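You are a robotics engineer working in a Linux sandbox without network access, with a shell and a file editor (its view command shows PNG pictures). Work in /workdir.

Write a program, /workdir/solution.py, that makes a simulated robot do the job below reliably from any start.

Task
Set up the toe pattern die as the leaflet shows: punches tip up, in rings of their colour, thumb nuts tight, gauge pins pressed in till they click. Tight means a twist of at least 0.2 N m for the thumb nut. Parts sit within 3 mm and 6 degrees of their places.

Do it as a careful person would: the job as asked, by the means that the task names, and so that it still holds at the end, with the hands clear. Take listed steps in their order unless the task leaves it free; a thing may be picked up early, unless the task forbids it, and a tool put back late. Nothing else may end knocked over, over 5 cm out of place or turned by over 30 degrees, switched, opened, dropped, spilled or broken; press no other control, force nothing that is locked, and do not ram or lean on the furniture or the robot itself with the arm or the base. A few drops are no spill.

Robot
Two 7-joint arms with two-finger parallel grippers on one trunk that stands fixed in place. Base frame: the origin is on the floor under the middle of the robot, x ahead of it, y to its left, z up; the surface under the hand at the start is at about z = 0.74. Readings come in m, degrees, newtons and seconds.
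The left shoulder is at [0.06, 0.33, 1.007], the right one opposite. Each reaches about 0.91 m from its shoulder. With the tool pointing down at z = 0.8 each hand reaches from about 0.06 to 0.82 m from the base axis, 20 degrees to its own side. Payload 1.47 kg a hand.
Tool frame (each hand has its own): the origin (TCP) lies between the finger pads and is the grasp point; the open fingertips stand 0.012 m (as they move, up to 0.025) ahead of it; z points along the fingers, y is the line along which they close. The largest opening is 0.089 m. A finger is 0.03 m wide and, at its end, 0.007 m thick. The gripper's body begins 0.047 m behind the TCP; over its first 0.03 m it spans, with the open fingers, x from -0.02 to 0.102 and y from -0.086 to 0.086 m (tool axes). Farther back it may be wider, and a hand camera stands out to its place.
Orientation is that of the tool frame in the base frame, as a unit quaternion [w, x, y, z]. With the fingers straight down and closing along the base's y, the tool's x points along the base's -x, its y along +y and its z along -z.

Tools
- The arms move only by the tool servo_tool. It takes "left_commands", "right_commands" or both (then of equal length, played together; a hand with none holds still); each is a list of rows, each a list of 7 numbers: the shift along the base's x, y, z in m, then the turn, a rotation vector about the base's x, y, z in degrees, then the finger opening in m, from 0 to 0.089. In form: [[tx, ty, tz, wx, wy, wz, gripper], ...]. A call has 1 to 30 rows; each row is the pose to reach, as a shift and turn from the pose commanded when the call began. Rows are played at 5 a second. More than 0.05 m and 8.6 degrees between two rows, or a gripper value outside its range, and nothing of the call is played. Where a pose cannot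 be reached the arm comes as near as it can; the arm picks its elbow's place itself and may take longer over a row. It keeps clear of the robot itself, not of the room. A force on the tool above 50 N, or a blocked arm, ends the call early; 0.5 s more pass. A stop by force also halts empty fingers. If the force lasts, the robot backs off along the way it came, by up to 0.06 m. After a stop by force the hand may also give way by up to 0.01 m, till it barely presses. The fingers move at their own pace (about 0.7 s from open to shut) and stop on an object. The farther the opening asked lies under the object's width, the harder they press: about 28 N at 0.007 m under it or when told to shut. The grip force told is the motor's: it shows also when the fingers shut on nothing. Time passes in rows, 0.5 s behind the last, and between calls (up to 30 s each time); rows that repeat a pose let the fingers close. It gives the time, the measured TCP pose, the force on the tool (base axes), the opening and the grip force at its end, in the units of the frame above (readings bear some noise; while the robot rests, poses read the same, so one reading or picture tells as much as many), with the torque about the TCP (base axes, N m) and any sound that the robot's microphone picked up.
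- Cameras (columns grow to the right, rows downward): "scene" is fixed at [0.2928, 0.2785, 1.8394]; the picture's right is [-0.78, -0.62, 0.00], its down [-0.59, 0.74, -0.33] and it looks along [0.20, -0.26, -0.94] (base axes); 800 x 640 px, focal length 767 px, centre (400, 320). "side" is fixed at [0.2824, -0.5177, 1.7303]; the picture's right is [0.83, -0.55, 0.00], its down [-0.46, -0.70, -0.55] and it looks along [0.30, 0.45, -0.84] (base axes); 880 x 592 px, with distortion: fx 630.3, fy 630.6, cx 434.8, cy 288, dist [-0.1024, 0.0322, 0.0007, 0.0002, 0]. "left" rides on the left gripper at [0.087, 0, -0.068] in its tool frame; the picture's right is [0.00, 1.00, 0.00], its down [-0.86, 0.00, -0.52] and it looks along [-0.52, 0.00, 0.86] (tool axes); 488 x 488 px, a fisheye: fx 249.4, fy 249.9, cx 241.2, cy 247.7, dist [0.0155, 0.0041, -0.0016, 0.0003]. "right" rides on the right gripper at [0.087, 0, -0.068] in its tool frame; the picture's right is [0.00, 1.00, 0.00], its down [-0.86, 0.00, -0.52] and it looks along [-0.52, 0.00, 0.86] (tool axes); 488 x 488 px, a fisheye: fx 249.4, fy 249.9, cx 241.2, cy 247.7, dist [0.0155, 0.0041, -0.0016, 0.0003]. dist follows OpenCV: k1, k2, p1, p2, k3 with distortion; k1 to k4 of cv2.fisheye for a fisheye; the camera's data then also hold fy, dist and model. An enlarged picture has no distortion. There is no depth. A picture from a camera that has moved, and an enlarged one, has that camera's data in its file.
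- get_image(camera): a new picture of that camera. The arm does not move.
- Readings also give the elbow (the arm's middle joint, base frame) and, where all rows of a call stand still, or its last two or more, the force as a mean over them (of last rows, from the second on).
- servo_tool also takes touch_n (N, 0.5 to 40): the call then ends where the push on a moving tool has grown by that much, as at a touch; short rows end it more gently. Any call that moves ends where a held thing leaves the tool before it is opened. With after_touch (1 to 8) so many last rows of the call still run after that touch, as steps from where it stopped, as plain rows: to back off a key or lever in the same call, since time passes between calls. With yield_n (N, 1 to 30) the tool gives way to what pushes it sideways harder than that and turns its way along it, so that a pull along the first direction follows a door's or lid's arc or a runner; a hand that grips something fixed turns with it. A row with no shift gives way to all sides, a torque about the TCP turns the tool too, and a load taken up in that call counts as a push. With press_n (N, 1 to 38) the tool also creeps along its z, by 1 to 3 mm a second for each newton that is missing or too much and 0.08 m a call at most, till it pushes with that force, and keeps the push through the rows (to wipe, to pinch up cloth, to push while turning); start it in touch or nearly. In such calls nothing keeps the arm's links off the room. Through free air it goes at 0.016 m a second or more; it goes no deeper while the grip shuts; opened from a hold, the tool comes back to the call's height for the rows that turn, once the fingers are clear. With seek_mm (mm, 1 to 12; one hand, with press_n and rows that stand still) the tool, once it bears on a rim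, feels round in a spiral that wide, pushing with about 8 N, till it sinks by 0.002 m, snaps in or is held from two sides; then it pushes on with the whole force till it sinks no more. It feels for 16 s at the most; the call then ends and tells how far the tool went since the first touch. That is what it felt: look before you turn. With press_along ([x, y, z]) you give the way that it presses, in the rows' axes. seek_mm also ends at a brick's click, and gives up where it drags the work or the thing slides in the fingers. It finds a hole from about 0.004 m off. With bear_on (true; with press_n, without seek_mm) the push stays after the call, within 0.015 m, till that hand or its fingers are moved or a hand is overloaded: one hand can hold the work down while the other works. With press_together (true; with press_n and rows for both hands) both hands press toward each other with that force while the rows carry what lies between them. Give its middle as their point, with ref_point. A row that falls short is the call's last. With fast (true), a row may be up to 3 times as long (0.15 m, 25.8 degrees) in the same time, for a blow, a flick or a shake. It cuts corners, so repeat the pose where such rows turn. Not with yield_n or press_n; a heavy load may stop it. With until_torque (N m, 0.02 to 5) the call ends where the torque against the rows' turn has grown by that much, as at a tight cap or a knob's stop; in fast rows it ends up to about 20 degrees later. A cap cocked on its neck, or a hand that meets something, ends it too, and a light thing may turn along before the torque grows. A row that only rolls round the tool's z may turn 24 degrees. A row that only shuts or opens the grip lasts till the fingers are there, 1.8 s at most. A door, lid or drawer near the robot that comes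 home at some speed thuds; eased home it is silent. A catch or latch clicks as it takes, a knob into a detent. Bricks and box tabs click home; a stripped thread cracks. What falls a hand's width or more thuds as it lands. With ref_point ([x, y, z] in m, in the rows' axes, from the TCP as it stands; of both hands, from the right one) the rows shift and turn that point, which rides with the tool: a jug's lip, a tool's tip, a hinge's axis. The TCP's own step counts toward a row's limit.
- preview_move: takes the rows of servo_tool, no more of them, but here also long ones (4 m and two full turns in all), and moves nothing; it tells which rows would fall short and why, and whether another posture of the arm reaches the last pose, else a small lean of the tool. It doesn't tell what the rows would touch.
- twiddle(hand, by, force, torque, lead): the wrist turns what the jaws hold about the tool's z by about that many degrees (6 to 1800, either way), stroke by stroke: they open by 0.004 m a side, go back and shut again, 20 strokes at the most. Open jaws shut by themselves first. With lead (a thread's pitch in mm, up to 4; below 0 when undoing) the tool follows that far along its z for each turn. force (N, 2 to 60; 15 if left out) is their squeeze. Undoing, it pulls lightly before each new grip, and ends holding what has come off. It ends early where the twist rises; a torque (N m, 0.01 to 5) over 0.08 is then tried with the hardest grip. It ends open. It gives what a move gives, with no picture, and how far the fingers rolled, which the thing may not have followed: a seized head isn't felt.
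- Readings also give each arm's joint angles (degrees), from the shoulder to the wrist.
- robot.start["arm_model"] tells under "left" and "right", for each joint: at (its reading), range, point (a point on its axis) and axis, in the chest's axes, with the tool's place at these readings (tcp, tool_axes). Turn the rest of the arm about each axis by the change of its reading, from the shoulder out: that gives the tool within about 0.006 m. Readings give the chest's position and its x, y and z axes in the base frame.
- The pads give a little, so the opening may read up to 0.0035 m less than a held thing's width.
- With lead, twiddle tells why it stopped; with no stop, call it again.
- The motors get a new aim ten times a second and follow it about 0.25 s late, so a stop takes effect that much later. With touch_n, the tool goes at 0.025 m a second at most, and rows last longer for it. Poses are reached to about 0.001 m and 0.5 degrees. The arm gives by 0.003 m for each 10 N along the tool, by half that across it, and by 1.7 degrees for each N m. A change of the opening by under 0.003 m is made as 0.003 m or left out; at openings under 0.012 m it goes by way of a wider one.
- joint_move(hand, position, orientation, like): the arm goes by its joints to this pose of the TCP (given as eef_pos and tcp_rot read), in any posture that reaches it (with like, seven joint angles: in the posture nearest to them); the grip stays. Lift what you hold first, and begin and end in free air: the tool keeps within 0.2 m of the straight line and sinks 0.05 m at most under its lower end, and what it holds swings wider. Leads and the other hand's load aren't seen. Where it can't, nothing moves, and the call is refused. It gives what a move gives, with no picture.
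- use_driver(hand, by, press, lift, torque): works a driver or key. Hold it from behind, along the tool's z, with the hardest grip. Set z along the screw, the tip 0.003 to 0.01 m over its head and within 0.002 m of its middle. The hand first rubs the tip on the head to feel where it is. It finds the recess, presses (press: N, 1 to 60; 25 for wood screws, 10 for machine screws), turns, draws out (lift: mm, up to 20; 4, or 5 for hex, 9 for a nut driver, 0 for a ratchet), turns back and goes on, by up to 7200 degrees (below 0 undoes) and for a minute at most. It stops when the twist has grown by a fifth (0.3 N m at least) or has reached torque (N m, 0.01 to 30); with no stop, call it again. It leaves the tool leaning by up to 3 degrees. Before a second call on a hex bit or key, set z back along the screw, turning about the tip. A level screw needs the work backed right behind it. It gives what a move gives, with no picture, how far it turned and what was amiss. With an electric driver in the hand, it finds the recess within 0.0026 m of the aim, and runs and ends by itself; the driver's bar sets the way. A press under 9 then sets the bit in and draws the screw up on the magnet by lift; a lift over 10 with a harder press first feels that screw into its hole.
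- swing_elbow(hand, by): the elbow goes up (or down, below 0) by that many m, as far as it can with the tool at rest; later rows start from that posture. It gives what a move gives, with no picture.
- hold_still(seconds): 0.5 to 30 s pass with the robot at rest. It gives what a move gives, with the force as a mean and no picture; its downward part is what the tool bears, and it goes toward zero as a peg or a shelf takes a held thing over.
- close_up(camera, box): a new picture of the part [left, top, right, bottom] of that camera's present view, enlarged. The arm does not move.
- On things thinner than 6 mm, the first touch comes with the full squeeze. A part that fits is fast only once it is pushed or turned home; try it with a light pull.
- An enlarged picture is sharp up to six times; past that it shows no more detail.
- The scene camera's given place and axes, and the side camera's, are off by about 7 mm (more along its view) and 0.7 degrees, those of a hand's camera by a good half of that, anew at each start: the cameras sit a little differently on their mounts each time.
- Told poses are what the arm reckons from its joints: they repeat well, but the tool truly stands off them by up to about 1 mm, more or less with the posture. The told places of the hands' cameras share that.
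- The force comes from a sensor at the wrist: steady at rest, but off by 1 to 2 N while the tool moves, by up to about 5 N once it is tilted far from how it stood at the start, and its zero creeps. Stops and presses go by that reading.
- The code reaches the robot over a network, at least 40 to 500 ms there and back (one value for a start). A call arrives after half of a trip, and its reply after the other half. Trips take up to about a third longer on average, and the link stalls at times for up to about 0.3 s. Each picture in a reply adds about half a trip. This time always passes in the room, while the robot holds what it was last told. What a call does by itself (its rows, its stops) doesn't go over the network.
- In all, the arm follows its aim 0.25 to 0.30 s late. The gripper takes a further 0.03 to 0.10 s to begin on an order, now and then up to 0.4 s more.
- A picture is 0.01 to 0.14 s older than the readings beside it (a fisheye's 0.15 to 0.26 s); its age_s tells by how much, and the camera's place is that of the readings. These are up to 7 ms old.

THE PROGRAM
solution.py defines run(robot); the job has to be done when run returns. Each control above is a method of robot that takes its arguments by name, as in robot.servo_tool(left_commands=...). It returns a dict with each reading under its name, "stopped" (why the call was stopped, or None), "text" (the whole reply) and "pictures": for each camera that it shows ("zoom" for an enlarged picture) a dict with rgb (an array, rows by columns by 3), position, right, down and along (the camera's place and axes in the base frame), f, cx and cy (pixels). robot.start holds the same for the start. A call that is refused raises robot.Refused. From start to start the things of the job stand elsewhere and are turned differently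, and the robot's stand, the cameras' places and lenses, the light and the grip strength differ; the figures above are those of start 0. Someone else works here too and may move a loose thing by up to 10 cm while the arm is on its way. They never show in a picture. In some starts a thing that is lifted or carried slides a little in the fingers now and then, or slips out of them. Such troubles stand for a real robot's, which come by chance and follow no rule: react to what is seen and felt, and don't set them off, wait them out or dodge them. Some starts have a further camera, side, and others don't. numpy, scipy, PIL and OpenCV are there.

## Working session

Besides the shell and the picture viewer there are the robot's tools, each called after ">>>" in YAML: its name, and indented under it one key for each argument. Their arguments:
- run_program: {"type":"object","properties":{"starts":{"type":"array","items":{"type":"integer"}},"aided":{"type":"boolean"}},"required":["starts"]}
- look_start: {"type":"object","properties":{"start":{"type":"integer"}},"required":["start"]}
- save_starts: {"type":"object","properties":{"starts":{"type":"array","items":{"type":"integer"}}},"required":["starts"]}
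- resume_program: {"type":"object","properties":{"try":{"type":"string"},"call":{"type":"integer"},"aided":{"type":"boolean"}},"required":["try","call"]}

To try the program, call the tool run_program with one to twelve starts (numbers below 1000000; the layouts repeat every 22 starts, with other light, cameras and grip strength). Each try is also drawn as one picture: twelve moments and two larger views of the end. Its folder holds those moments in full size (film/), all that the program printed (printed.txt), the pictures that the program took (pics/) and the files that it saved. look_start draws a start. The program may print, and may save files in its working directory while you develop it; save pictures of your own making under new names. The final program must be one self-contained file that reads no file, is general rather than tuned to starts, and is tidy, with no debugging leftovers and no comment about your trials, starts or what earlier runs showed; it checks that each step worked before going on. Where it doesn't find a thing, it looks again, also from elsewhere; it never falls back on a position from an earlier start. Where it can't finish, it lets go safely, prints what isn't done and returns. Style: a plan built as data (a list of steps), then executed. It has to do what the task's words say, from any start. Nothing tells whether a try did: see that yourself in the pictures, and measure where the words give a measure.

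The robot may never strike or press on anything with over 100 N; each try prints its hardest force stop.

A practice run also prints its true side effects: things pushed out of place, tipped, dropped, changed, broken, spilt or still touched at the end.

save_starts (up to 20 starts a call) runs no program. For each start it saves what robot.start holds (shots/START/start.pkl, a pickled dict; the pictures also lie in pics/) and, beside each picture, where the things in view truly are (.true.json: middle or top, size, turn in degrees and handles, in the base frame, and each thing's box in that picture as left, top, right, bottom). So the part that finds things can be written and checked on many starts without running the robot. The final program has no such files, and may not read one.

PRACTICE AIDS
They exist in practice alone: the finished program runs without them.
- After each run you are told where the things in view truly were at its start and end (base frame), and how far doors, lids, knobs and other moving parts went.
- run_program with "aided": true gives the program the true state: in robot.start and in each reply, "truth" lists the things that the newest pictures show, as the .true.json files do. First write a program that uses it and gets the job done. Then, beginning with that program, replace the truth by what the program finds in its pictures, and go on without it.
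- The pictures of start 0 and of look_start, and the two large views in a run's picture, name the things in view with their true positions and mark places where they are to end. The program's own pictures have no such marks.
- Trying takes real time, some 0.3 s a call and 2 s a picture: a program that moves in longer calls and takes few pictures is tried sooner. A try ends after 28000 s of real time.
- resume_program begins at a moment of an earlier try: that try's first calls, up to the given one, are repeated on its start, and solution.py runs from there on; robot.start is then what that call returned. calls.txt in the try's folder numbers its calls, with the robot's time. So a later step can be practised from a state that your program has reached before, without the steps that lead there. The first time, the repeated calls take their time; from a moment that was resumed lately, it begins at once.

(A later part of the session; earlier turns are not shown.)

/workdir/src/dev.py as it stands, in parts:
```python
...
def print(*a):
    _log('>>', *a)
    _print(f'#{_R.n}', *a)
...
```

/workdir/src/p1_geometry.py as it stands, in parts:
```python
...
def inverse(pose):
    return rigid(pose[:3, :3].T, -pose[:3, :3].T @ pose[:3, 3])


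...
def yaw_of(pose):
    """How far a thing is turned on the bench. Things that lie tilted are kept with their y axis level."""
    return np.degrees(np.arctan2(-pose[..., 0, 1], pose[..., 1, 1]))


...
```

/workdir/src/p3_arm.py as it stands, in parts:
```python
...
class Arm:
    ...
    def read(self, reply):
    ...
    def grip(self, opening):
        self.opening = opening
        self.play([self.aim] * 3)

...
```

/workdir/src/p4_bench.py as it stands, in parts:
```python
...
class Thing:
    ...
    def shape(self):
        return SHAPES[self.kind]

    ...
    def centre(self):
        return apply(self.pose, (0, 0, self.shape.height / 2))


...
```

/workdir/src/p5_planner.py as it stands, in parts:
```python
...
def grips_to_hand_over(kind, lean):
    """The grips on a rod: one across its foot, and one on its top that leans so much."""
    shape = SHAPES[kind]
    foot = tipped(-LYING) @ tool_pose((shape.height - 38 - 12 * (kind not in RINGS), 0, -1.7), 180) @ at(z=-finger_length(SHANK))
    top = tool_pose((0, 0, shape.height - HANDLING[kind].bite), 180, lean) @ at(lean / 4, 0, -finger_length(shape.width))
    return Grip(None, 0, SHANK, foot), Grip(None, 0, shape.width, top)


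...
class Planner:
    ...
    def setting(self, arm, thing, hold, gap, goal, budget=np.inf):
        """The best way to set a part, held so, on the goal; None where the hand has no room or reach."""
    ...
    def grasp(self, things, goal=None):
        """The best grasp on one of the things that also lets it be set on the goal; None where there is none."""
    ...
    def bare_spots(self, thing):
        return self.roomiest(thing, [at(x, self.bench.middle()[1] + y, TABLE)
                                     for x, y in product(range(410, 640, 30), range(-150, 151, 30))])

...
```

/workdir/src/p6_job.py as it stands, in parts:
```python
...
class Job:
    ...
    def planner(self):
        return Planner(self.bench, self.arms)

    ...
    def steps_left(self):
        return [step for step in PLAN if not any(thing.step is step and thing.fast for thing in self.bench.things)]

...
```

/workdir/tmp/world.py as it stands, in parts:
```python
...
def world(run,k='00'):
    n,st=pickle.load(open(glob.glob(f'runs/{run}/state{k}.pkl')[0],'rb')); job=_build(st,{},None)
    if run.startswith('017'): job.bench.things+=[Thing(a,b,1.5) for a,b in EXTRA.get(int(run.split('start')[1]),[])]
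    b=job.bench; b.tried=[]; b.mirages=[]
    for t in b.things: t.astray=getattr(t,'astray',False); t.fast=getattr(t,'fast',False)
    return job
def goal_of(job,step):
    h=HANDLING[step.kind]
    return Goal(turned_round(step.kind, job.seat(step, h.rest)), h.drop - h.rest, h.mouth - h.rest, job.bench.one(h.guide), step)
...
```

>>> run_program:
  starts: [2020,2021,2022,2023]
  aided: true

```text
start 2020: the program ran to its end; ended at 2289 s after 1277 calls; force stops 1, the hardest at 57 N; side effects: none; picture: runs/029_start2020/film.png
truly, at the start (base frame, m): backing plate middle [0.638, 0.319, 0.762], turned -63.0 degrees; punch holder middle [0.719, 0.359, 0.769], turned -63.0 degrees; stripper plate middle [0.558, 0.279, 0.763], turned -63.0 degrees; large punch middle [0.598, -0.281, 0.765], turned -91.0 degrees; medium punch middle [0.559, -0.2, 0.765], turned -91.0 degrees; medium punch middle [0.597, -0.321, 0.765], turned -91.0 degrees; medium punch middle [0.639, -0.242, 0.765], turned -91.0 degrees; medium punch middle [0.557, -0.36, 0.765], turned -91.0 degrees; small punch middle [0.559, -0.24, 0.765], turned -91.0 degrees; small punch middle [0.558, -0.28, 0.765], turned -91.0 degrees; small punch middle [0.557, -0.32, 0.765], turned -91.0 degrees; small punch middle [0.599, -0.201, 0.765], turned -91.0 degrees; small punch middle [0.599, -0.241, 0.765], turned -91.0 degrees; small punch middle [0.597, -0.361, 0.765], turned -91.0 degrees; urethane spring middle [0.557, 0.02, 0.748], turned 12.0 degrees; urethane spring middle [0.497, -0.081, 0.748], turned -163.0 degrees
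truly, at the end (base frame, m): backing plate middle [0.667, 0.04, 0.762], turned 90.0 degrees; punch holder middle [0.666, 0.04, 0.773], turned -90.0 degrees; stripper plate middle [0.558, 0.279, 0.763], turned -63.0 degrees; large punch middle [0.667, 0.04, 0.784], turned -85.0 degrees; medium punch middle [0.648, 0.04, 0.784], turned 146.0 degrees; medium punch middle [0.667, 0.078, 0.784], turned -95.0 degrees; medium punch middle [0.666, 0.003, 0.784], turned 109.0 degrees; medium punch middle [0.686, 0.04, 0.784], turned -71.0 degrees; small punch middle [0.666, -0.016, 0.784], turned -39.0 degrees; small punch middle [0.68, 0.06, 0.784], turned -171.0 degrees; small punch middle [0.666, 0.098, 0.784], turned 121.0 degrees; small punch middle [0.68, 0.02, 0.784], turned -165.0 degrees; small punch middle [0.652, 0.02, 0.784], turned -72.0 degrees; small punch middle [0.653, 0.06, 0.784], turned 146.0 degrees; urethane spring middle [0.557, 0.02, 0.748], turned 12.0 degrees; urethane spring middle [0.497, -0.081, 0.748], turned -163.0 degrees
#127 Setback: FORCED drop of the large punch at [610.0, -226.0, 801.0]
#140 found large punch [633.0, -222.0, 762.0] tilt 90
#163 Setback: the fingers met something beside the large punch
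#220 Setback: the large punch slipped out of the fingers
#235 found large punch [527.0, 7.0, 744.0] tilt 90
#254 tip check True true tilt 130
#254 Setback: the large punch is held by its tip
#306 tip check True true tilt 52
#341 Setback: FORCED drop of the medium punch at [614.0, -200.0, 797.0]
#354 found medium punch [617.0, -198.0, 778.0] tilt 0
#383 Setback: FORCED drop of the medium punch at [597.0, -117.0, 754.0]
#397 found medium punch [611.0, -133.0, 744.0] tilt 90
#410 tip check True true tilt 51
#459 Setback: FORCED drop of the medium punch at [591.0, -292.0, 823.0]
#472 found medium punch [597.0, -320.0, 763.0] tilt 90
#479 Setback: the medium punch slipped out of the fingers
#492 found medium punch [594.0, -297.0, 763.0] tilt 90
#521 tip check True true tilt 50
#552 Setback: FORCED drop of the medium punch at [654.0, -148.0, 754.0]
#566 found medium punch [678.0, -142.0, 744.0] tilt 90
#600 tip check True true tilt 50
#633 Setback: FORCED drop of the small punch at [611.0, -129.0, 754.0]
#653 found small punch [607.0, -128.0, 760.0] tilt 0
#724 Setback: FORCED drop of the small punch at [606.0, -133.0, 754.0]
#738 found small punch [581.0, -123.0, 744.0] tilt 90
#753 tip check True true tilt 50
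#781 Setback: FORCED drop of the small punch at [593.0, -193.0, 799.0]
#794 found small punch [593.0, -165.0, 744.0] tilt 90
#828 tip check True true tilt 130
#828 Setback: the small punch is held by its tip
#877 tip check True true tilt 50
#903 Setback: the right arm was stopped: stopped in row 23 (right hand): the force on the tool passed its limit at 57 N (the readings are from after the stop); the commanded pose is now the measured one
#949 Setback: the small punch stands too high
#1002 Setback: the small punch is not where it should be
#1015 found small punch [677.0, 3.0, 786.0] tilt 90
#1030 tip check True true tilt 48
#1092 Setback: the small punch does not go in
#1164 Setback: FORCED drop of the small punch at [608.0, -70.0, 774.0]
#1178 found small punch [626.0, -71.0, 764.0] tilt 90
#1193 tip check True true tilt 50
#1229 Setback: FORCED drop of the small punch at [630.0, -113.0, 772.0]
#1258 found small punch [628.0, -112.0, 778.0] tilt 0
#1277 ENDED at step 13 t=2289

start 2021: the program ran to its end; ended at 1201 s after 669 calls; force stops 0; side effects: none; picture: runs/029_start2021/film.png
truly, at the start (base frame, m): backing plate middle [0.668, 0.263, 0.762], turned -96.0 degrees; punch holder middle [0.757, 0.253, 0.769], turned -96.0 degrees; stripper plate middle [0.578, 0.273, 0.763], turned -96.0 degrees; large punch middle [0.581, -0.362, 0.765], turned -84.0 degrees; medium punch middle [0.534, -0.286, 0.765], turned -84.0 degrees; medium punch middle [0.585, -0.402, 0.765], turned -84.0 degrees; medium punch middle [0.617, -0.318, 0.765], turned -84.0 degrees; medium punch middle [0.549, -0.445, 0.765], turned -84.0 degrees; small punch middle [0.538, -0.326, 0.765], turned -84.0 degrees; small punch middle [0.541, -0.366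, 0.765], turned -84.0 degrees; small punch middle [0.545, -0.406, 0.765], turned -84.0 degrees; small punch middle [0.574, -0.282, 0.765], turned -84.0 degrees; small punch middle [0.577, -0.322, 0.765], turned -84.0 degrees; small punch middle [0.589, -0.442, 0.765], turned -84.0 degrees; urethane spring middle [0.584, -0.069, 0.748], turned -158.0 degrees; urethane spring middle [0.802, -0.527, 0.748], turned 179.0 degrees
truly, at the end (base frame, m): backing plate middle [0.667, -0.06, 0.762], turned 90.0 degrees; punch holder middle [0.667, -0.06, 0.773], turned 90.0 degrees; stripper plate middle [0.578, 0.273, 0.763], turned -96.0 degrees; large punch middle [0.667, -0.06, 0.784], turned -47.0 degrees; medium punch middle [0.686, -0.059, 0.784], turned 79.0 degrees; medium punch middle [0.668, -0.022, 0.784], turned -151.0 degrees; medium punch middle [0.667, -0.097, 0.784], turned -80.0 degrees; medium punch middle [0.648, -0.06, 0.784], turned 11.0 degrees; small punch middle [0.682, -0.04, 0.784], turned -113.0 degrees; small punch middle [0.667, -0.117, 0.784], turned 151.0 degrees; small punch middle [0.668, -0.003, 0.784], turned 13.0 degrees; small punch middle [0.681, -0.08, 0.784], turned -34.0 degrees; small punch middle [0.653, -0.039, 0.784], turned -22.0 degrees; small punch middle [0.653, -0.079, 0.784], turned -77.0 degrees; urethane spring middle [0.584, -0.069, 0.748], turned -158.0 degrees; urethane spring middle [0.802, -0.527, 0.748], turned 179.0 degrees
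#118 Setback: FORCED drop of the medium punch at [554.0, -243.0, 755.0]
#132 found medium punch [575.0, -244.0, 744.0] tilt 90
#137 Setback: the fingers met something beside the medium punch
#174 Setback: the fingers met something beside the medium punch
#226 tip check True true tilt 46
#259 Setback: FORCED drop of the medium punch at [583.0, -372.0, 772.0]
#273 found medium punch [580.0, -352.0, 762.0] tilt 90
#288 tip check True true tilt 50
#319 Setback: FORCED drop of the medium punch at [601.0, -282.0, 822.0]
#332 found medium punch [600.0, -303.0, 762.0] tilt 90
#364 tip check True true tilt 51
#396 Setback: FORCED drop of the medium punch at [624.0, -235.0, 754.0]
#410 found medium punch [622.0, -236.0, 760.0] tilt 0
#461 Setback: FORCED drop of the small punch at [587.0, -309.0, 792.0]
#474 found small punch [584.0, -309.0, 778.0] tilt 0
#503 Setback: FORCED drop of the small punch at [632.0, -162.0, 811.0]
#531 found small punch [637.0, -162.0, 780.0] tilt 0
#557 Setback: FORCED drop of the small punch at [622.0, -213.0, 754.0]
#571 found small punch [620.0, -213.0, 760.0] tilt 0
#597 Setback: FORCED drop of the small punch at [610.0, -157.0, 774.0]
#611 found small punch [612.0, -158.0, 780.0] tilt 0
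#638 Setback: FORCED drop of the small punch at [626.0, -194.0, 774.0]
#652 found small punch [624.0, -194.0, 760.0] tilt 0
#669 ENDED at step 13 t=1201

start 2022: the program ran to its end; ended at 6967 s after 2728 calls; force stops 0; side effects: none; picture: runs/029_start2022/film.png
truly, at the start (base frame, m): backing plate middle [0.567, 0.324, 0.762], turned -63.0 degrees; punch holder middle [0.647, 0.365, 0.769], turned -63.0 degrees; stripper plate middle [0.487, 0.283, 0.763], turned -63.0 degrees; large punch middle [0.454, -0.246, 0.765], turned -118.0 degrees; medium punch middle [0.456, -0.157, 0.765], turned -118.0 degrees; medium punch middle [0.435, -0.281, 0.765], turned -118.0 degrees; medium punch middle [0.508, -0.23, 0.765], turned -118.0 degrees; medium punch middle [0.381, -0.298, 0.765], turned -118.0 degrees; small punch middle [0.438, -0.192, 0.765], turned -118.0 degrees; small punch middle [0.419, -0.227, 0.765], turned -118.0 degrees; small punch middle [0.4, -0.262, 0.765], turned -118.0 degrees; small punch middle [0.492, -0.176, 0.765], turned -118.0 degrees; small punch middle [0.473, -0.211, 0.765], turned -118.0 degrees; small punch middle [0.416, -0.316, 0.765], turned -118.0 degrees; urethane spring middle [0.804, -0.275, 0.748], turned -67.0 degrees; urethane spring middle [0.526, 0.003, 0.748], turned -150.0 degrees
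truly, at the end (base frame, m): backing plate middle [0.617, -0.011, 0.762], turned -90.0 degrees; punch holder middle [0.617, -0.01, 0.773], turned -90.0 degrees; stripper plate middle [0.487, 0.283, 0.763], turned -63.0 degrees; large punch middle [0.617, -0.01, 0.784], turned -118.0 degrees; medium punch middle [0.617, 0.028, 0.784], turned -53.0 degrees; medium punch middle [0.598, -0.01, 0.784], turned -15.0 degrees; medium punch middle [0.617, -0.048, 0.784], turned -105.0 degrees; medium punch middle [0.636, -0.01, 0.784], turned -90.0 degrees; small punch middle [0.437, -0.191, 0.765], turned -119.0 degrees; small punch middle [0.553, -0.049, 0.744], turned -180.0 degrees; small punch middle [0.617, -0.066, 0.784], turned 168.0 degrees; small punch middle [0.492, -0.175, 0.765], turned -118.0 degrees; small punch middle [0.473, -0.21, 0.765], turned -118.0 degrees; small punch middle [0.617, 0.047, 0.784], turned -13.0 degrees; urethane spring middle [0.804, -0.275, 0.748], turned -67.0 degrees; urethane spring middle [0.526, 0.003, 0.748], turned -150.0 degrees
#100 Setback: FORCED drop of the large punch at [537.0, -118.0, 757.0]
#114 found large punch [539.0, -118.0, 760.0] tilt 0
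#160 Setback: FORCED drop of the medium punch at [497.0, -170.0, 800.0]
#173 found medium punch [499.0, -169.0, 778.0] tilt 0
#201 Setback: FORCED drop of the medium punch at [567.0, -41.0, 775.0]
#215 found medium punch [519.0, -41.0, 744.0] tilt 90
#245 tip check True true tilt 50
#297 Setback: FORCED drop of the small punch at [459.0, -221.0, 797.0]
#310 found small punch [437.0, -207.0, 762.0] tilt 90
#354 tip check True true tilt 50
#383 Setback: FORCED drop of the small punch at [444.0, -221.0, 781.0]
#397 found small punch [461.0, -229.0, 762.0] tilt 90
#412 tip check True true tilt 131
#412 Setback: the small punch is held by its tip
#469 tip check True true tilt 50
#497 Setback: FORCED drop of the small punch at [553.0, -86.0, 774.0]
#511 found small punch [547.0, -64.0, 744.0] tilt 90
#515 Setback: the hands cannot get at the small punch
#545 found small punch [548.0, -50.0, 744.0] tilt 90
#549 Setback: the hands cannot get at the small punch
#1571 found small punch [553.0, -49.0, 744.0] tilt 90
#1571 Setback: the hands cannot get at the small punch
#2721 Giving up: the small punch cannot be found
#2728 ENDED at step 9 t=6967

start 2023: the program ran to its end; ended at 848 s after 629 calls; force stops 0; side effects: none; picture: runs/029_start2023/film.png
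truly, at the start (base frame, m): backing plate middle [0.724, 0.317, 0.762], turned -88.0 degrees; punch holder middle [0.813, 0.32, 0.769], turned -88.0 degrees; stripper plate middle [0.634, 0.314, 0.763], turned -88.0 degrees; large punch middle [0.491, -0.314, 0.765], turned -97.0 degrees; medium punch middle [0.462, -0.229, 0.765], turned -97.0 degrees; medium punch middle [0.486, -0.353, 0.765], turned -97.0 degrees; medium punch middle [0.536, -0.279, 0.765], turned -97.0 degrees; medium punch middle [0.442, -0.388, 0.765], turned -97.0 degrees; small punch middle [0.457, -0.269, 0.765], turned -97.0 degrees; small punch middle [0.452, -0.309, 0.765], turned -97.0 degrees; small punch middle [0.447, -0.348, 0.765], turned -97.0 degrees; small punch middle [0.501, -0.234, 0.765], turned -97.0 degrees; small punch middle [0.496, -0.274, 0.765], turned -97.0 degrees; small punch middle [0.481, -0.393, 0.765], turned -97.0 degrees; urethane spring middle [0.882, -0.335, 0.748], turned 46.0 degrees; urethane spring middle [0.622, -0.375, 0.748], turned -170.0 degrees
truly, at the end (base frame, m): backing plate middle [0.617, -0.01, 0.762], turned -90.0 degrees; punch holder middle [0.617, -0.01, 0.773], turned -90.0 degrees; stripper plate middle [0.634, 0.314, 0.763], turned -88.0 degrees; large punch middle [0.617, -0.009, 0.784], turned -74.0 degrees; medium punch middle [0.462, -0.229, 0.765], turned -97.0 degrees; medium punch middle [0.486, -0.353, 0.765], turned -97.0 degrees; medium punch middle [0.536, -0.279, 0.765], turned -97.0 degrees; medium punch middle [0.604, -0.164, 0.744], turned 29.0 degrees; small punch middle [0.457, -0.269, 0.765], turned -97.0 degrees; small punch middle [0.452, -0.308, 0.765], turned -97.0 degrees; small punch middle [0.447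, -0.348, 0.765], turned -97.0 degrees; small punch middle [0.501, -0.234, 0.765], turned -97.0 degrees; small punch middle [0.496, -0.274, 0.765], turned -97.0 degrees; small punch middle [0.481, -0.393, 0.765], turned -97.0 degrees; urethane spring middle [0.882, -0.335, 0.748], turned 46.0 degrees; urethane spring middle [0.622, -0.375, 0.748], turned -170.0 degrees
#127 Setback: FORCED drop of the medium punch at [523.0, -207.0, 801.0]
#140 found medium punch [604.0, -163.0, 744.0] tilt 90
#145 Setback: the fingers met something beside the medium punch
#179 Setback: the fingers met something beside the medium punch
#213 Setback: the fingers met something beside the medium punch
#251 Setback: the fingers met something beside the medium punch
#283 Setback: the fingers met something beside the medium punch
#317 Setback: the fingers met something beside the medium punch
#351 Setback: the fingers met something beside the medium punch
#386 Setback: the fingers met something beside the medium punch
#418 Setback: the fingers met something beside the medium punch
#452 Setback: the fingers met something beside the medium punch
#489 Setback: the fingers met something beside the medium punch
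#524 Setback: the fingers met something beside the medium punch
#556 Setback: the fingers met something beside the medium punch
#590 Setback: the fingers met something beside the medium punch
#624 Setback: the fingers met something beside the medium punch
#624 Giving up: new attempts do not help
#629 ENDED at step 3 t=848
```

```bash
cd /workdir; show(){ awk -v a=$2 -v b=$3 '/^  #[0-9]+/{n=substr($1,2)+0} n>=a&&n<=b' runs/$1/log.txt | grep -v "aim err" | cut -c1-${4:-230}; }; show 029_start2023 139 146; grep -A7 "choose medium" runs/029_start2023/log.txt | grep -E "choose|touch_n" | cut -c1-170 | sed -n 3,22p; echo; show 029_start2020 876 904
```

```text
  #139 t289 servo r 6  p[605.3, -163.5, 900.4] g88.7 F[0.1, 0.3, -0.7] j[19, 22, -2, 98, 1, 58, 129] ey-0.28 
  #140 close_up {'camera': 'right', 'box': [195, 164, 287, 264]}
  -- sighting medium punch 0.45 at [604.4, -162.7, 743.9] tilt 90 yaw -61
  -- sighting medium punch 0.39 at [604.8, -163.0, 743.9] tilt 90 yaw 118
>> found medium punch [604.0, -163.0, 744.0] tilt 90
==== state f140 at call 140, real 242 s, cpu 34 s
  -- choose medium punch at [594.7, -145.2, 743.8] right att [29.0, 0.0, -0.0] gap 40/48 cost 50.2 STOPOVER ([480.0, -9.0, 744.0], 90) cpu 0.7
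  #141 t296 servo r 20  p[592.8, -169.6, 811.2] g55.7 F[0.1, 0.2, -0.5] j[2, 28, 16, 106, -10, 46, -5] ey-0.31 
  #142 t297 servo r 2  p[592.8, -169.4, 811.4] g55.7 F[0.1, 0.3, -0.7] j[2, 28, 16, 106, -10, 46, -5] ey-0.31 
  #143 close_up {'camera': 'right', 'box': [164, 186, 319, 287]}
    f0143_088_medium_punch sup 0.69/86 at [594.42, -145.41, 743.56] yaw -61.07 d [0.26, -0.29, 0.03, 0.15, -0.02, -0.0]
  #144 t299 servo r 2  p[593.1, -168.2, 788.7] g47.6 F[0.4, -0.1, -0.8] j[2, 31, 15, 107, -11, 43, -4] ey-0.31 
  #145 t301 servo r 12 {'touch_n': 5} p[592.4, -169.1, 782.4] g47.6 F[-0.2, -0.7, -0.7] j[2, 31, 15, 107, -12, 42, -4] ey-0.31 ["stopped in row 4 (right hand): the force on the tool changed by as much as was asked; the commanded p
>> Setback: the fingers met something beside the medium punch
  #146 t302 servo r 3  p[592.6, -168.8, 782.7] g52.8 F[0.3, 0.1, -0.7] j[2, 31, 15, 107, -12, 42, -4] ey-0.31 
  -- choose medium punch at [594.4, -145.4, 743.6] right att [29.0, 0.0, -0.0] gap 40/48 cost 52.7 STOPOVER ([480.0, -9.0, 744.0], 90) cpu 0.6
  #179 t340 servo r 12 {'touch_n': 5} p[593.5, -169.7, 774.9] g47.6 F[0.1, 0.0, -0.5] j[3, 32, 15, 107, -12, 41, -4] ey-0.31 ["stopped in row 8 (right hand): the force on
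  -- choose medium punch at [594.5, -145.7, 743.5] right att [29.0, 0.0, -0.0] gap 40/48 cost 55.0 STOPOVER ([480.0, -9.0, 744.0], 90) cpu 0.7
  #213 t379 servo r 12 {'touch_n': 5} p[592.9, -169.3, 780.1] g47.6 F[0.3, -0.3, -0.6] j[1, 32, 16, 107, -13, 42, -3] ey-0.31 ["stopped in row 5 (right hand): the force o
  -- choose medium punch at [594.3, -145.6, 743.6] right att [29.0, 0.0, -0.0] gap 40/48 cost 58.3 STOPOVER ([480.0, -9.0, 744.0], 90) cpu 0.7
  #251 t422 servo r 12 {'touch_n': 5} p[593.1, -169.5, 780.8] g47.6 F[0.1, -0.8, -0.2] j[-5, 33, 24, 106, -19, 43, 0] ey-0.33 ["stopped in row 5 (right hand): the force o
  -- choose medium punch at [594.6, -145.5, 743.4] right att [29.0, 0.0, -0.0] gap 40/48 cost 61.6 STOPOVER ([480.0, -9.0, 744.0], 90) cpu 0.6
  #283 t456 servo r 12 {'touch_n': 5} p[593.4, -169.5, 780.8] g47.6 F[0.0, -0.4, -0.3] j[-11, 35, 31, 106, -24, 45, 4] ey-0.34 ["stopped in row 5 (right hand): the force 
  -- choose medium punch at [594.6, -145.4, 743.4] right att [29.0, 0.0, -0.0] gap 40/48 cost 64.7 STOPOVER ([480.0, -9.0, 744.0], 90) cpu 0.6
  #317 t494 servo r 12 {'touch_n': 5} p[592.3, -169.3, 781.0] g47.6 F[-0.1, -0.8, -0.5] j[-12, 35, 32, 106, -26, 45, 5] ey-0.35 ["stopped in row 6 (right hand): the force
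  -- choose medium punch at [594.4, -145.8, 743.7] right att [29.0, 0.0, -0.0] gap 40/48 cost 66.7 STOPOVER ([480.0, -9.0, 744.0], 90) cpu 0.7
  #351 t533 servo r 12 {'touch_n': 5} p[593.4, -169.3, 780.8] g47.6 F[0.5, -0.4, 0.3] j[-15, 37, 36, 106, -29, 46, 6] ey-0.36 ["stopped in row 6 (right hand): the force o
  -- choose medium punch at [594.5, -145.4, 743.5] right att [29.0, 0.0, -0.0] gap 40/48 cost 70.6 STOPOVER ([480.0, -9.0, 744.0], 90) cpu 0.6
  #386 t571 servo r 12 {'touch_n': 5} p[593.0, -169.2, 781.8] g47.6 F[0.3, -0.6, 0.2] j[-19, 39, 41, 105, -33, 48, 9] ey-0.37 ["stopped in row 5 (right hand): the force o
  -- choose medium punch at [594.6, -145.6, 743.6] right att [29.0, 0.0, -0.0] gap 40/48 cost 73.3 STOPOVER ([480.0, -9.0, 744.0], 90) cpu 0.6
  #418 t605 servo r 12 {'touch_n': 5} p[593.5, -169.7, 779.9] g48.1 F[0.6, -0.6, -0.2] j[-25, 43, 48, 105, -41, 50, 14] ey-0.39 ["stopped in row 6 (right hand): the force
  -- choose medium punch at [594.7, -145.6, 743.6] right att [29.0, 0.0, -0.0] gap 40/48 cost 76.1 STOPOVER ([480.0, -9.0, 744.0], 90) cpu 0.5
  #452 t644 servo r 12 {'touch_n': 5} p[592.8, -169.7, 774.7] g48.1 F[0.1, -0.5, 0.5] j[-26, 45, 50, 104, -44, 51, 15] ey-0.40 ["stopped in row 8 (right hand): the force 
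  -- choose medium punch at [594.4, -145.7, 743.6] right att [29.0, 0.0, -0.0] gap 40/48 cost 78.8 STOPOVER ([480.0, -9.0, 744.0], 90) cpu 0.6
  #489 t687 servo r 12 {'touch_n': 5} p[593.2, -169.7, 780.8] g48.1 F[0.1, -0.3, -0.7] j[4, 31, 13, 107, -10, 42, -5] ey-0.30 ["stopped in row 6 (right hand): the force o

  #876 close_up {'camera': 'left', 'box': [212, 206, 261, 286]}
  #877 close_up {'camera': 'right', 'box': [216, 261, 276, 367]}
>> tip check True true tilt 50
  #878 t1630 servo l 20 {'touch_n': 5} p[500.7, 15.4, 807.1] g20.5 F[-1.7, 0.0, -0.7] j[18, 24, 3, 122, 80, 44, -135] ey0.27 
  #879 t1632 servo l 3  p[500.0, 15.6, 807.0] g8.0 F[-4.1, -0.3, -0.2] j[18, 24, 3, 122, 80, 44, -135] ey0.27 
  #880 t1633 servo r 3  p[499.8, -32.4, 794.2] g12.4 F[0.2, -0.5, 0.1] j[47, 25, -25, 123, 79, 46, 51] ey-0.22 
  #881 t1635 servo r 3  p[499.8, -32.4, 794.2] g19.6 F[0.0, -0.5, 0.1] j[47, 25, -25, 123, 79, 46, 51] ey-0.22 
  #882 t1636 servo r 4  p[499.9, -61.4, 828.4] g19.6 F[0.1, -0.2, 0.1] j[46, 18, -27, 126, 72, 48, 54] ey-0.25 
  #883 t1637 servo r 2  p[499.7, -61.3, 876.6] g19.6 F[0.0, -0.5, 0.4] j[47, 12, -29, 126, 64, 49, 62] ey-0.27 
  #884 t1643 servo r 24  p[460.1, -278.9, 1040.0] g88.8 F[0.3, 0.1, -0.3] j[46, -42, -31, 146, -40, 48, 38] ey-0.47 
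  #885 t1650 servo l 30  p[681.3, 60.6, 852.4] g8.0 F[-0.2, 0.2, -0.6] j[35, 51, -21, 62, 17, 69, -59] ey0.19 
  #886 close_up {'camera': 'left', 'box': [159, 214, 306, 389]}
    f0886_271_small_punch sup 0.66/127 at [681.06, 61.89, 804.71] yaw -75.04 d [-1.38, 0.14, 0.6, -0.25, 1.36, 0.0]
  #887 close_up {'camera': 'left', 'box': [181, 30, 398, 352]}
    f0887_272_punch_holder sup 0.95/296 at [665.87, 40.51, 764.43] yaw -0.64 d [-1.47, -0.34, 0.43, -0.06, 0.12, -0.38]
  -- let_down target [680.09, 60.35, 764.38] drop 0.0 att [-75.5, 1.1, 0.1] hold [-1.67, -0.18, 48.29, -0.15, 178.89, -0.31]
  #888 t1652 servo l 5 {'touch_n': 6} p[680.0, 59.4, 834.5] g8.0 F[-0.1, 0.2, -0.7] j[35, 50, -20, 66, 18, 65, -60] ey0.20 
  #889 t1653 servo l 3  p[680.5, 59.4, 833.5] g8.0 F[-0.2, 0.3, -0.8] j[35, 51, -20, 66, 18, 65, -60] ey0.20 
  #890 t1656 servo l 10 {'touch_n': 5} p[680.2, 59.4, 812.2] g8.0 F[0.2, 0.3, -0.7] j[35, 52, -19, 67, 18, 62, -61] ey0.19 
  #891 t1657 servo l 3  p[680.1, 59.4, 812.3] g12.9 F[0.2, 0.1, -0.6] j[35, 52, -19, 67, 18, 62, -61] ey0.19 
  #892 t1658 servo l 4  p[680.3, 59.4, 858.0] g12.9 F[0.1, 0.2, -0.6] j[36, 49, -22, 64, 19, 68, -61] ey0.19 
  #893 close_up {'camera': 'left', 'box': [178, 190, 286, 321]}
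    f0893_273_small_punch sup 0.59/135 at [680.09, 60.21, 762.73] yaw 104.75 d [-0.21, 1.45, -1.27, -0.07, 0.32, 0.0]
==== state 10 at call 893, real 1370 s, cpu 167 s
  -- choose small punch at [595.4, -356.0, 745.4] right att [-2.0, 4.0, -0.0] gap 8/20 cost 10.8  cpu 0.5
  #894 t1660 servo l 1  p[680.2, 59.6, 874.8] g12.9 F[-0.2, 0.2, -0.5] j[36, 48, -22, 63, 18, 70, -60] ey0.20 
  #895 t1664 servo l 17  p[490.0, 310.7, 1040.1] g88.8 F[-0.6, -0.8, -1.8] j[26, -32, -21, 144, -23, 38, 20] ey0.40 
  #896 t1667 servo r 10  p[594.6, -356.0, 838.7] g20.0 F[0.1, 0.2, -0.5] j[46, 30, -53, 114, 33, 47, -24] ey-0.23 
  #897 close_up {'camera': 'right', 'box': [30, 134, 320, 371]}
    f0897_274_block sup 0.97/129 at [597.87, -276.09, 740.62] yaw -1.64 d [0.19, -0.05, 0.22, 0.01, -0.03, 0.02]
  #898 close_up {'camera': 'right', 'box': [219, 210, 271, 289]}
    f0898_275_large_punch sup 0.30/126 at [599.0, -355.68, 745.43] yaw -1.64 d [3.41, 0.48, -0.19, -0.17, -0.01, 0.0]
    f0898_276_medium_punch sup 0.39/133 at [596.73, -355.84, 745.51] yaw -1.64 d [1.14, 0.25, -0.11, 0.1, 0.06, 0.0]
    f0898_277_small_punch sup 0.88/143 at [595.45, -355.86, 745.58] yaw -1.64 d [-0.13, 0.19, -0.04, 0.0, -0.02, 0.0]
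  #899 t1669 servo r 2  p[595.0, -356.4, 815.7] g20.0 F[0.6, 0.5, -0.5] j[43, 32, -50, 114, 36, 45, -25] ey-0.23 
  #900 t1671 servo r 6 {'touch_n': 5} p[595.2, -356.3, 793.8] g20.0 F[0.6, 0.0, 0.0] j[41, 34, -47, 114, 38, 42, -27] ey-0.23 
  #901 t1672 servo r 3  p[595.2, -356.4, 793.8] g8.0 F[0.5, -0.5, -0.4] j[41, 34, -47, 114, 38, 42, -27] ey-0.23 
  #902 t1673 servo r 3  p[594.7, -355.3, 815.8] g8.0 F[0.5, 0.3, -0.5] j[43, 32, -50, 114, 35, 44, -25] ey-0.23 
  #903 t1679 servo r 30  p[626.7, -214.5, 829.9] g8.0 F[-1.9, -4.9, -1.4] j[55, 35, -48, 108, 36, 42, -8] ey-0.19 ['stops so far: 1, the hardest at 57 N', 'stopped in row 23 (right hand): the force on the tool passed its limit at 
>> Setback: the right arm was stopped: stopped in row 23 (right hand): the force on the tool passed its limit at 57 N (the readings are from after the stop); the commanded pose is now the measured one
  #904 t1681 servo r 7  p[627.0, -213.4, 875.6] g8.0 F[0.2, 0.3, -0.5] j[58, 31, -53, 107, 32, 47, -6] ey-0.20 ['stops so far: 1, the hardest at 57 N']
```

```bash
cd /workdir; export OMP_NUM_THREADS=1; show(){ awk -v a=$2 -v b=$3 '/^  #[0-9]+/{n=substr($1,2)+0} n>=a&&n<=b' runs/$1/log.txt | grep -v "aim err" | cut -c1-${4:-230}; }; show 029_start2020 828 876 150| grep -v "servo\|close_up" | tail -62 | cut -c1-110; python3 - <<'EOF'
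exec(open('tmp/world.py').read().split("if __name__")[0])
job=world('029_start2022','f511'); b=job.bench; th=b.things[-1]; P=job.planner(); step=job.steps_left()[0]; goal=goal_of(job,step)
print(step,th.centre,yaw_of(th.pose),th.doubt,P.grasp([th]) is not None,[s[:2,3] for s in P.bare_spots(th)])
for lean in (0,7,14,21,28):
    top=grips_to_hand_over(th.kind,lean)[1]
    print(lean,[ (lambda s: s and (round(s.cost),s.drop))(P.setting(a,th,inverse(top.tool),8,goal)) for a in job.arms])
g=P.grasp([th]); print(g and (g.cost,g.grip.gap,g.opening))
for t in b.things: print(t.kind,t.centre.round(),t.doubt,end='; ')
EOF
```

```text
    f0843_238_block sup 0.65/144 at [598.48, -254.25, 739.76] yaw -1.65 d [0.48, -10.25, -0.24, 0.01, -0.01, -
    f0843_239_block sup 0.63/144 at [597.36, -291.97, 740.3] yaw -1.64 d [-0.64, 12.03, 0.3, -0.15, 0.04, -1.6
    f0843_240_stripper_plate sup 0.96/333 at [557.45, 280.55, 759.73] yaw 25.86 d [-0.26, 0.73, -0.27, -0.11, 
    f0843_241_stripper_plate sup 0.35/336 at [574.29, 245.94, 760.37] yaw 25.79 d [-0.49, -6.46, 0.37, 0.05, 0
    f0843_242_stripper_plate sup 0.40/280 at [540.28, 316.09, 760.59] yaw 25.82 d [-1.76, 9.75, 0.59, -0.04, -
    f0843_243_stripper_plate sup 0.32/336 at [553.98, 283.99, 741.83] yaw 26.75 d [-0.02, 0.0, 1.83, 0.14, 0.0
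    f0843_244_stripper_plate sup 0.25/285 at [535.5, 320.76, 740.18] yaw 24.41 d [-0.38, 9.84, 0.18, -0.04, 0.
    f0843_245_stripper_plate sup 0.26/336 at [571.58, 247.8, 740.22] yaw 27.23 d [-0.22, -8.95, 0.22, -0.05, 0
    f0844_246_spring sup 0.22/118 at [742.99, -183.83, 740.01] yaw 0.00 d [-1.01, 0.17, 0.01, 0.09, -0.07, -0.
    f0844_247_thumb_nut sup 0.81/118 at [750.44, -184.83, 739.88] yaw -0.00 d [6.44, -0.83, -0.12, -0.1, -0.13
    f0845_248_spring sup 0.25/118 at [753.04, -123.51, 740.07] yaw -0.00 d [-0.96, -3.51, 0.07, 0.03, 0.02, -0
    f0845_249_thumb_nut sup 0.81/118 at [760.35, -119.54, 740.02] yaw 0.00 d [6.35, 0.46, 0.02, 0.09, -0.09, -
    f0846_250_spring sup 0.97/118 at [498.34, -78.65, 740.52] yaw -0.00 d [2.34, -4.65, 0.52, 0.08, 0.0, -0.0]
    f0846_251_thumb_nut sup 0.25/118 at [501.87, -76.81, 739.93] yaw 0.00 d [5.87, -2.81, -0.07, -0.02, 0.04, 
    f0847_252_spring sup 0.95/91 at [553.54, 21.47, 739.52] yaw -0.00 d [-2.46, -0.53, -0.48, 0.24, 0.02, 0.0]
    f0847_253_thumb_nut sup 0.26/62 at [552.54, 31.74, 740.1] yaw 0.00 d [-3.46, 9.74, 0.1, -0.08, 0.08, -0.0]
    f0850_254_block sup 0.94/144 at [597.68, -276.04, 740.4] yaw -1.66 d [-0.17, -1.29, 0.4, -0.07, 0.04, -0.0
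    f0851_255_small_punch sup 0.13/134 at [556.21, -354.82, 745.35] yaw -1.66 d [0.83, 0.06, -0.05, -0.16, -0.
    f0852_256_small_punch sup 0.11/136 at [557.37, -315.05, 745.36] yaw -1.66 d [0.83, -0.16, -0.04, -0.12, -0
    f0853_257_small_punch sup 0.11/138 at [558.54, -275.28, 745.35] yaw -1.66 d [0.86, -0.38, -0.05, 0.1, 0.02
    f0854_258_small_punch sup 0.09/137 at [559.84, -235.53, 745.33] yaw -1.66 d [1.0, -0.6, -0.08, -0.15, -0.0
    f0855_259_small_punch sup 0.12/134 at [561.01, -195.8, 745.3] yaw -1.66 d [1.03, -0.86, -0.1, -0.09, -0.02
    f0856_260_small_punch sup 0.96/138 at [595.28, -355.56, 745.32] yaw -1.66 d [-0.1, 0.44, -0.09, 0.16, -0.2
    f0857_261_small_punch sup 0.03/143 at [596.31, -316.07, 745.41] yaw -1.66 d [-0.21, -0.05, 0.01, -0.14, -0
    f0858_262_gauge_pin sup 0.08/108 at [597.97, -275.25, 745.39] yaw -1.66 d [0.27, 0.8, -0.01, 0.05, -0.07, 
    f0859_263_small_punch sup 0.81/141 at [599.04, -236.1, 745.36] yaw -1.66 d [0.21, -0.04, -0.04, -0.17, -0.
    f0860_264_small_punch sup 0.89/141 at [600.29, -196.04, 745.37] yaw -1.66 d [0.3, 0.04, -0.04, -0.07, -0.1
    f0861_265_small_punch sup 0.17/143 at [635.71, -357.64, 745.42] yaw -1.66 d [0.38, -0.47, 0.02, 0.14, 0.21
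    f0862_266_small_punch sup 0.03/144 at [636.35, -316.47, 745.39] yaw -1.66 d [-0.18, 0.7, -0.01, -0.03, 0.1
    f0863_267_small_punch sup 0.03/145 at [638.29, -276.98, 745.39] yaw -1.66 d [0.62, 0.24, -0.02, -0.01, -0.
    f0864_268_small_punch sup 0.09/145 at [640.58, -238.83, 745.35] yaw -1.66 d [1.81, -1.57, -0.06, 0.05, -0.
    f0865_269_small_punch sup 0.06/141 at [639.85, -197.79, 745.39] yaw -1.66 d [-0.11, -0.56, -0.02, -0.17, 0
      die [674.8, 40.8, 740.0] yaw -0.3 
      stud [667.7, 122.8, 760.0] yaw -0.3 
      stud [667.0, -41.2, 760.0] yaw -0.3 
      lug [666.7, -97.2, 740.0] yaw -0.3 
      lug [668.0, 178.8, 740.0] yaw -0.3 
      rack [638.0, 319.1, 740.0] yaw 25.9 
      rail [608.8, 379.4, 740.0] yaw 25.9 
      rail [667.3, 258.8, 740.0] yaw 25.9 
      backing plate [667.3, 40.8, 760.0] yaw 179.7 placed
      punch holder [667.3, 40.8, 764.0] yaw -0.3 placed
      large punch [667.3, 40.8, 764.0] yaw 149.7 placed
      medium punch [686.3, 40.8, 764.0] yaw 14.7 placed
      medium punch [648.3, 40.9, 764.0] yaw 179.7 placed
      medium punch [667.5, 78.8, 764.0] yaw 164.7 placed
      medium punch [667.2, 2.8, 764.0] yaw -150.3 placed
      small punch [667.6, 97.8, 764.0] yaw -135.3 placed
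      small punch [667.1, -16.2, 764.0] yaw 89.7 placed
      small punch [480.0, 40.8, 744.0] yaw -0.0 
      leaflet [824.3, 80.7, 740.0] yaw 2.8 
      block [597.7, -276.0, 740.4] yaw -1.7 
      stripper plate [557.5, 280.5, 760.0] yaw 25.9 
      thumb nut [750.4, -184.8, 740.0] yaw -0.0 
      thumb nut [760.3, -119.5, 740.0] yaw 0.0 
      spring [498.3, -78.6, 740.0] yaw -0.0 
      spring [553.5, 21.5, 740.0] yaw -0.0 
      small punch [595.4, -356.0, 745.4] yaw -1.7 
      small punch [600.0, -196.1, 745.4] yaw -1.7 
      small punch [598.8, -236.1, 745.4] yaw -1.7 
  -- choose small punch at [480.0, 40.8, 744.0] right att [180.0, -0.0, 0.0] gap 8/20 cost 42.0 HANDOVER [500.
    f0868_270_small_punch sup 0.88/96 at [483.27, 42.21, 743.98] yaw 0.18 d [0.02, 1.39, 3.27, -0.18, 0.09, -0
Step(kind='small punch', place=(14, 20), finish=None) [546.93624493 -63.89323233 744.05608876] -106.48674693440665 1 False [array([470.        , -10.02044861]), array([500.        , -70.02044861]), array([470.        ,  49.97955139]), array([440.        , -70.02044861])]
0 [(5, np.float64(0.0)), (6, np.float64(11.0))]
7 [(7, np.float64(0.0)), (8, np.float64(0.0))]
14 [(9, np.float64(0.0)), (9, np.float64(0.0))]
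21 [(12, np.float64(2.75)), (11, np.float64(5.5))]
28 [(13, np.float64(2.75)), (13, np.float64(11.0))]
None
die [623. -10. 750.] 0.0; stud [617.  72. 788.] 0.0; stud [615. -92. 788.] 0.0; lug [ 615. -148.  746.] 1; lug [617. 128. 746.] 1; rack [568. 325. 743.] 0.0; rail [538. 384. 750.] 0.0; rail [599. 265. 750.] 0.0; backing plate [616. -10. 762.] 0.0; punch holder [616. -10. 773.] 0.0; large punch [616. -10. 784.] 0.0; medium punch [635. -10. 784.] 0.0; medium punch [597. -10. 784.] 0.0; medium punch [616.  28. 784.] 0.0; medium punch [616. -48. 784.] 0.0; small punch [616.  47. 784.] 0.0; Traceback (most recent call last):
  File "<stdin>", line 8, in <module>
  File "<string>", line 946, in centre
AttributeError: 'Stand' object has no attribute 'height'. Did you mean: 'high'?
```

```bash
cd /workdir; export OMP_NUM_THREADS=1; python3 - <<'EOF'
import cv2,glob,numpy as np
fs=[glob.glob(f'runs/029_start2020/{p}*.jpg')[0] for p in ('f0850','f0858','f0861','f0865')]
cv2.imwrite('tmp/m.png',np.hstack([cv2.resize(im,(int(im.shape[1]*450/im.shape[0]),450)) for im in map(cv2.imread,fs)]))
EOF
grep -n "gauge pin \[" runs/029_start2020/log.txt | head -12; grep -E "_block sup" runs/029_start2020/log.txt | awk '$3>"0.8"' | cut -c1-75 | awk 'NR%3==1' | head -30
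```

```text
164:      gauge pin [636.8, -360.6, 745.2] yaw -1.1 
168:      gauge pin [639.7, -200.6, 745.2] yaw -1.1 
452:      gauge pin [598.6, -279.3, 745.1] yaw -1.0 
458:      gauge pin [637.2, -360.0, 745.1] yaw -1.0 
684:      gauge pin [598.2, -279.7, 745.3] yaw -1.0 
    f0036_022_block sup 0.95/144 at [598.96, -278.94, 739.64] yaw -1.08 d [
    f0150_084_block sup 1.00/109 at [598.27, -279.64, 740.12] yaw -1.04 d [
    f0269_128_block sup 1.00/144 at [598.75, -278.62, 740.32] yaw -0.96 d [
    f0375_177_block sup 0.94/144 at [597.81, -278.65, 740.36] yaw -1.37 d [
    f0716_220_block sup 0.94/141 at [597.72, -277.49, 740.05] yaw -1.35 d [
    f0850_254_block sup 0.94/144 at [597.68, -276.04, 740.4] yaw -1.66 d [-
    f0963_304_block sup 0.93/144 at [606.78, -206.3, 740.22] yaw 0.33 d [-0
    f1118_356_block sup 0.94/144 at [607.21, -206.32, 740.41] yaw 0.32 d [-
    f1221_388_block sup 0.93/133 at [606.01, -205.99, 740.07] yaw -0.34 d [
```

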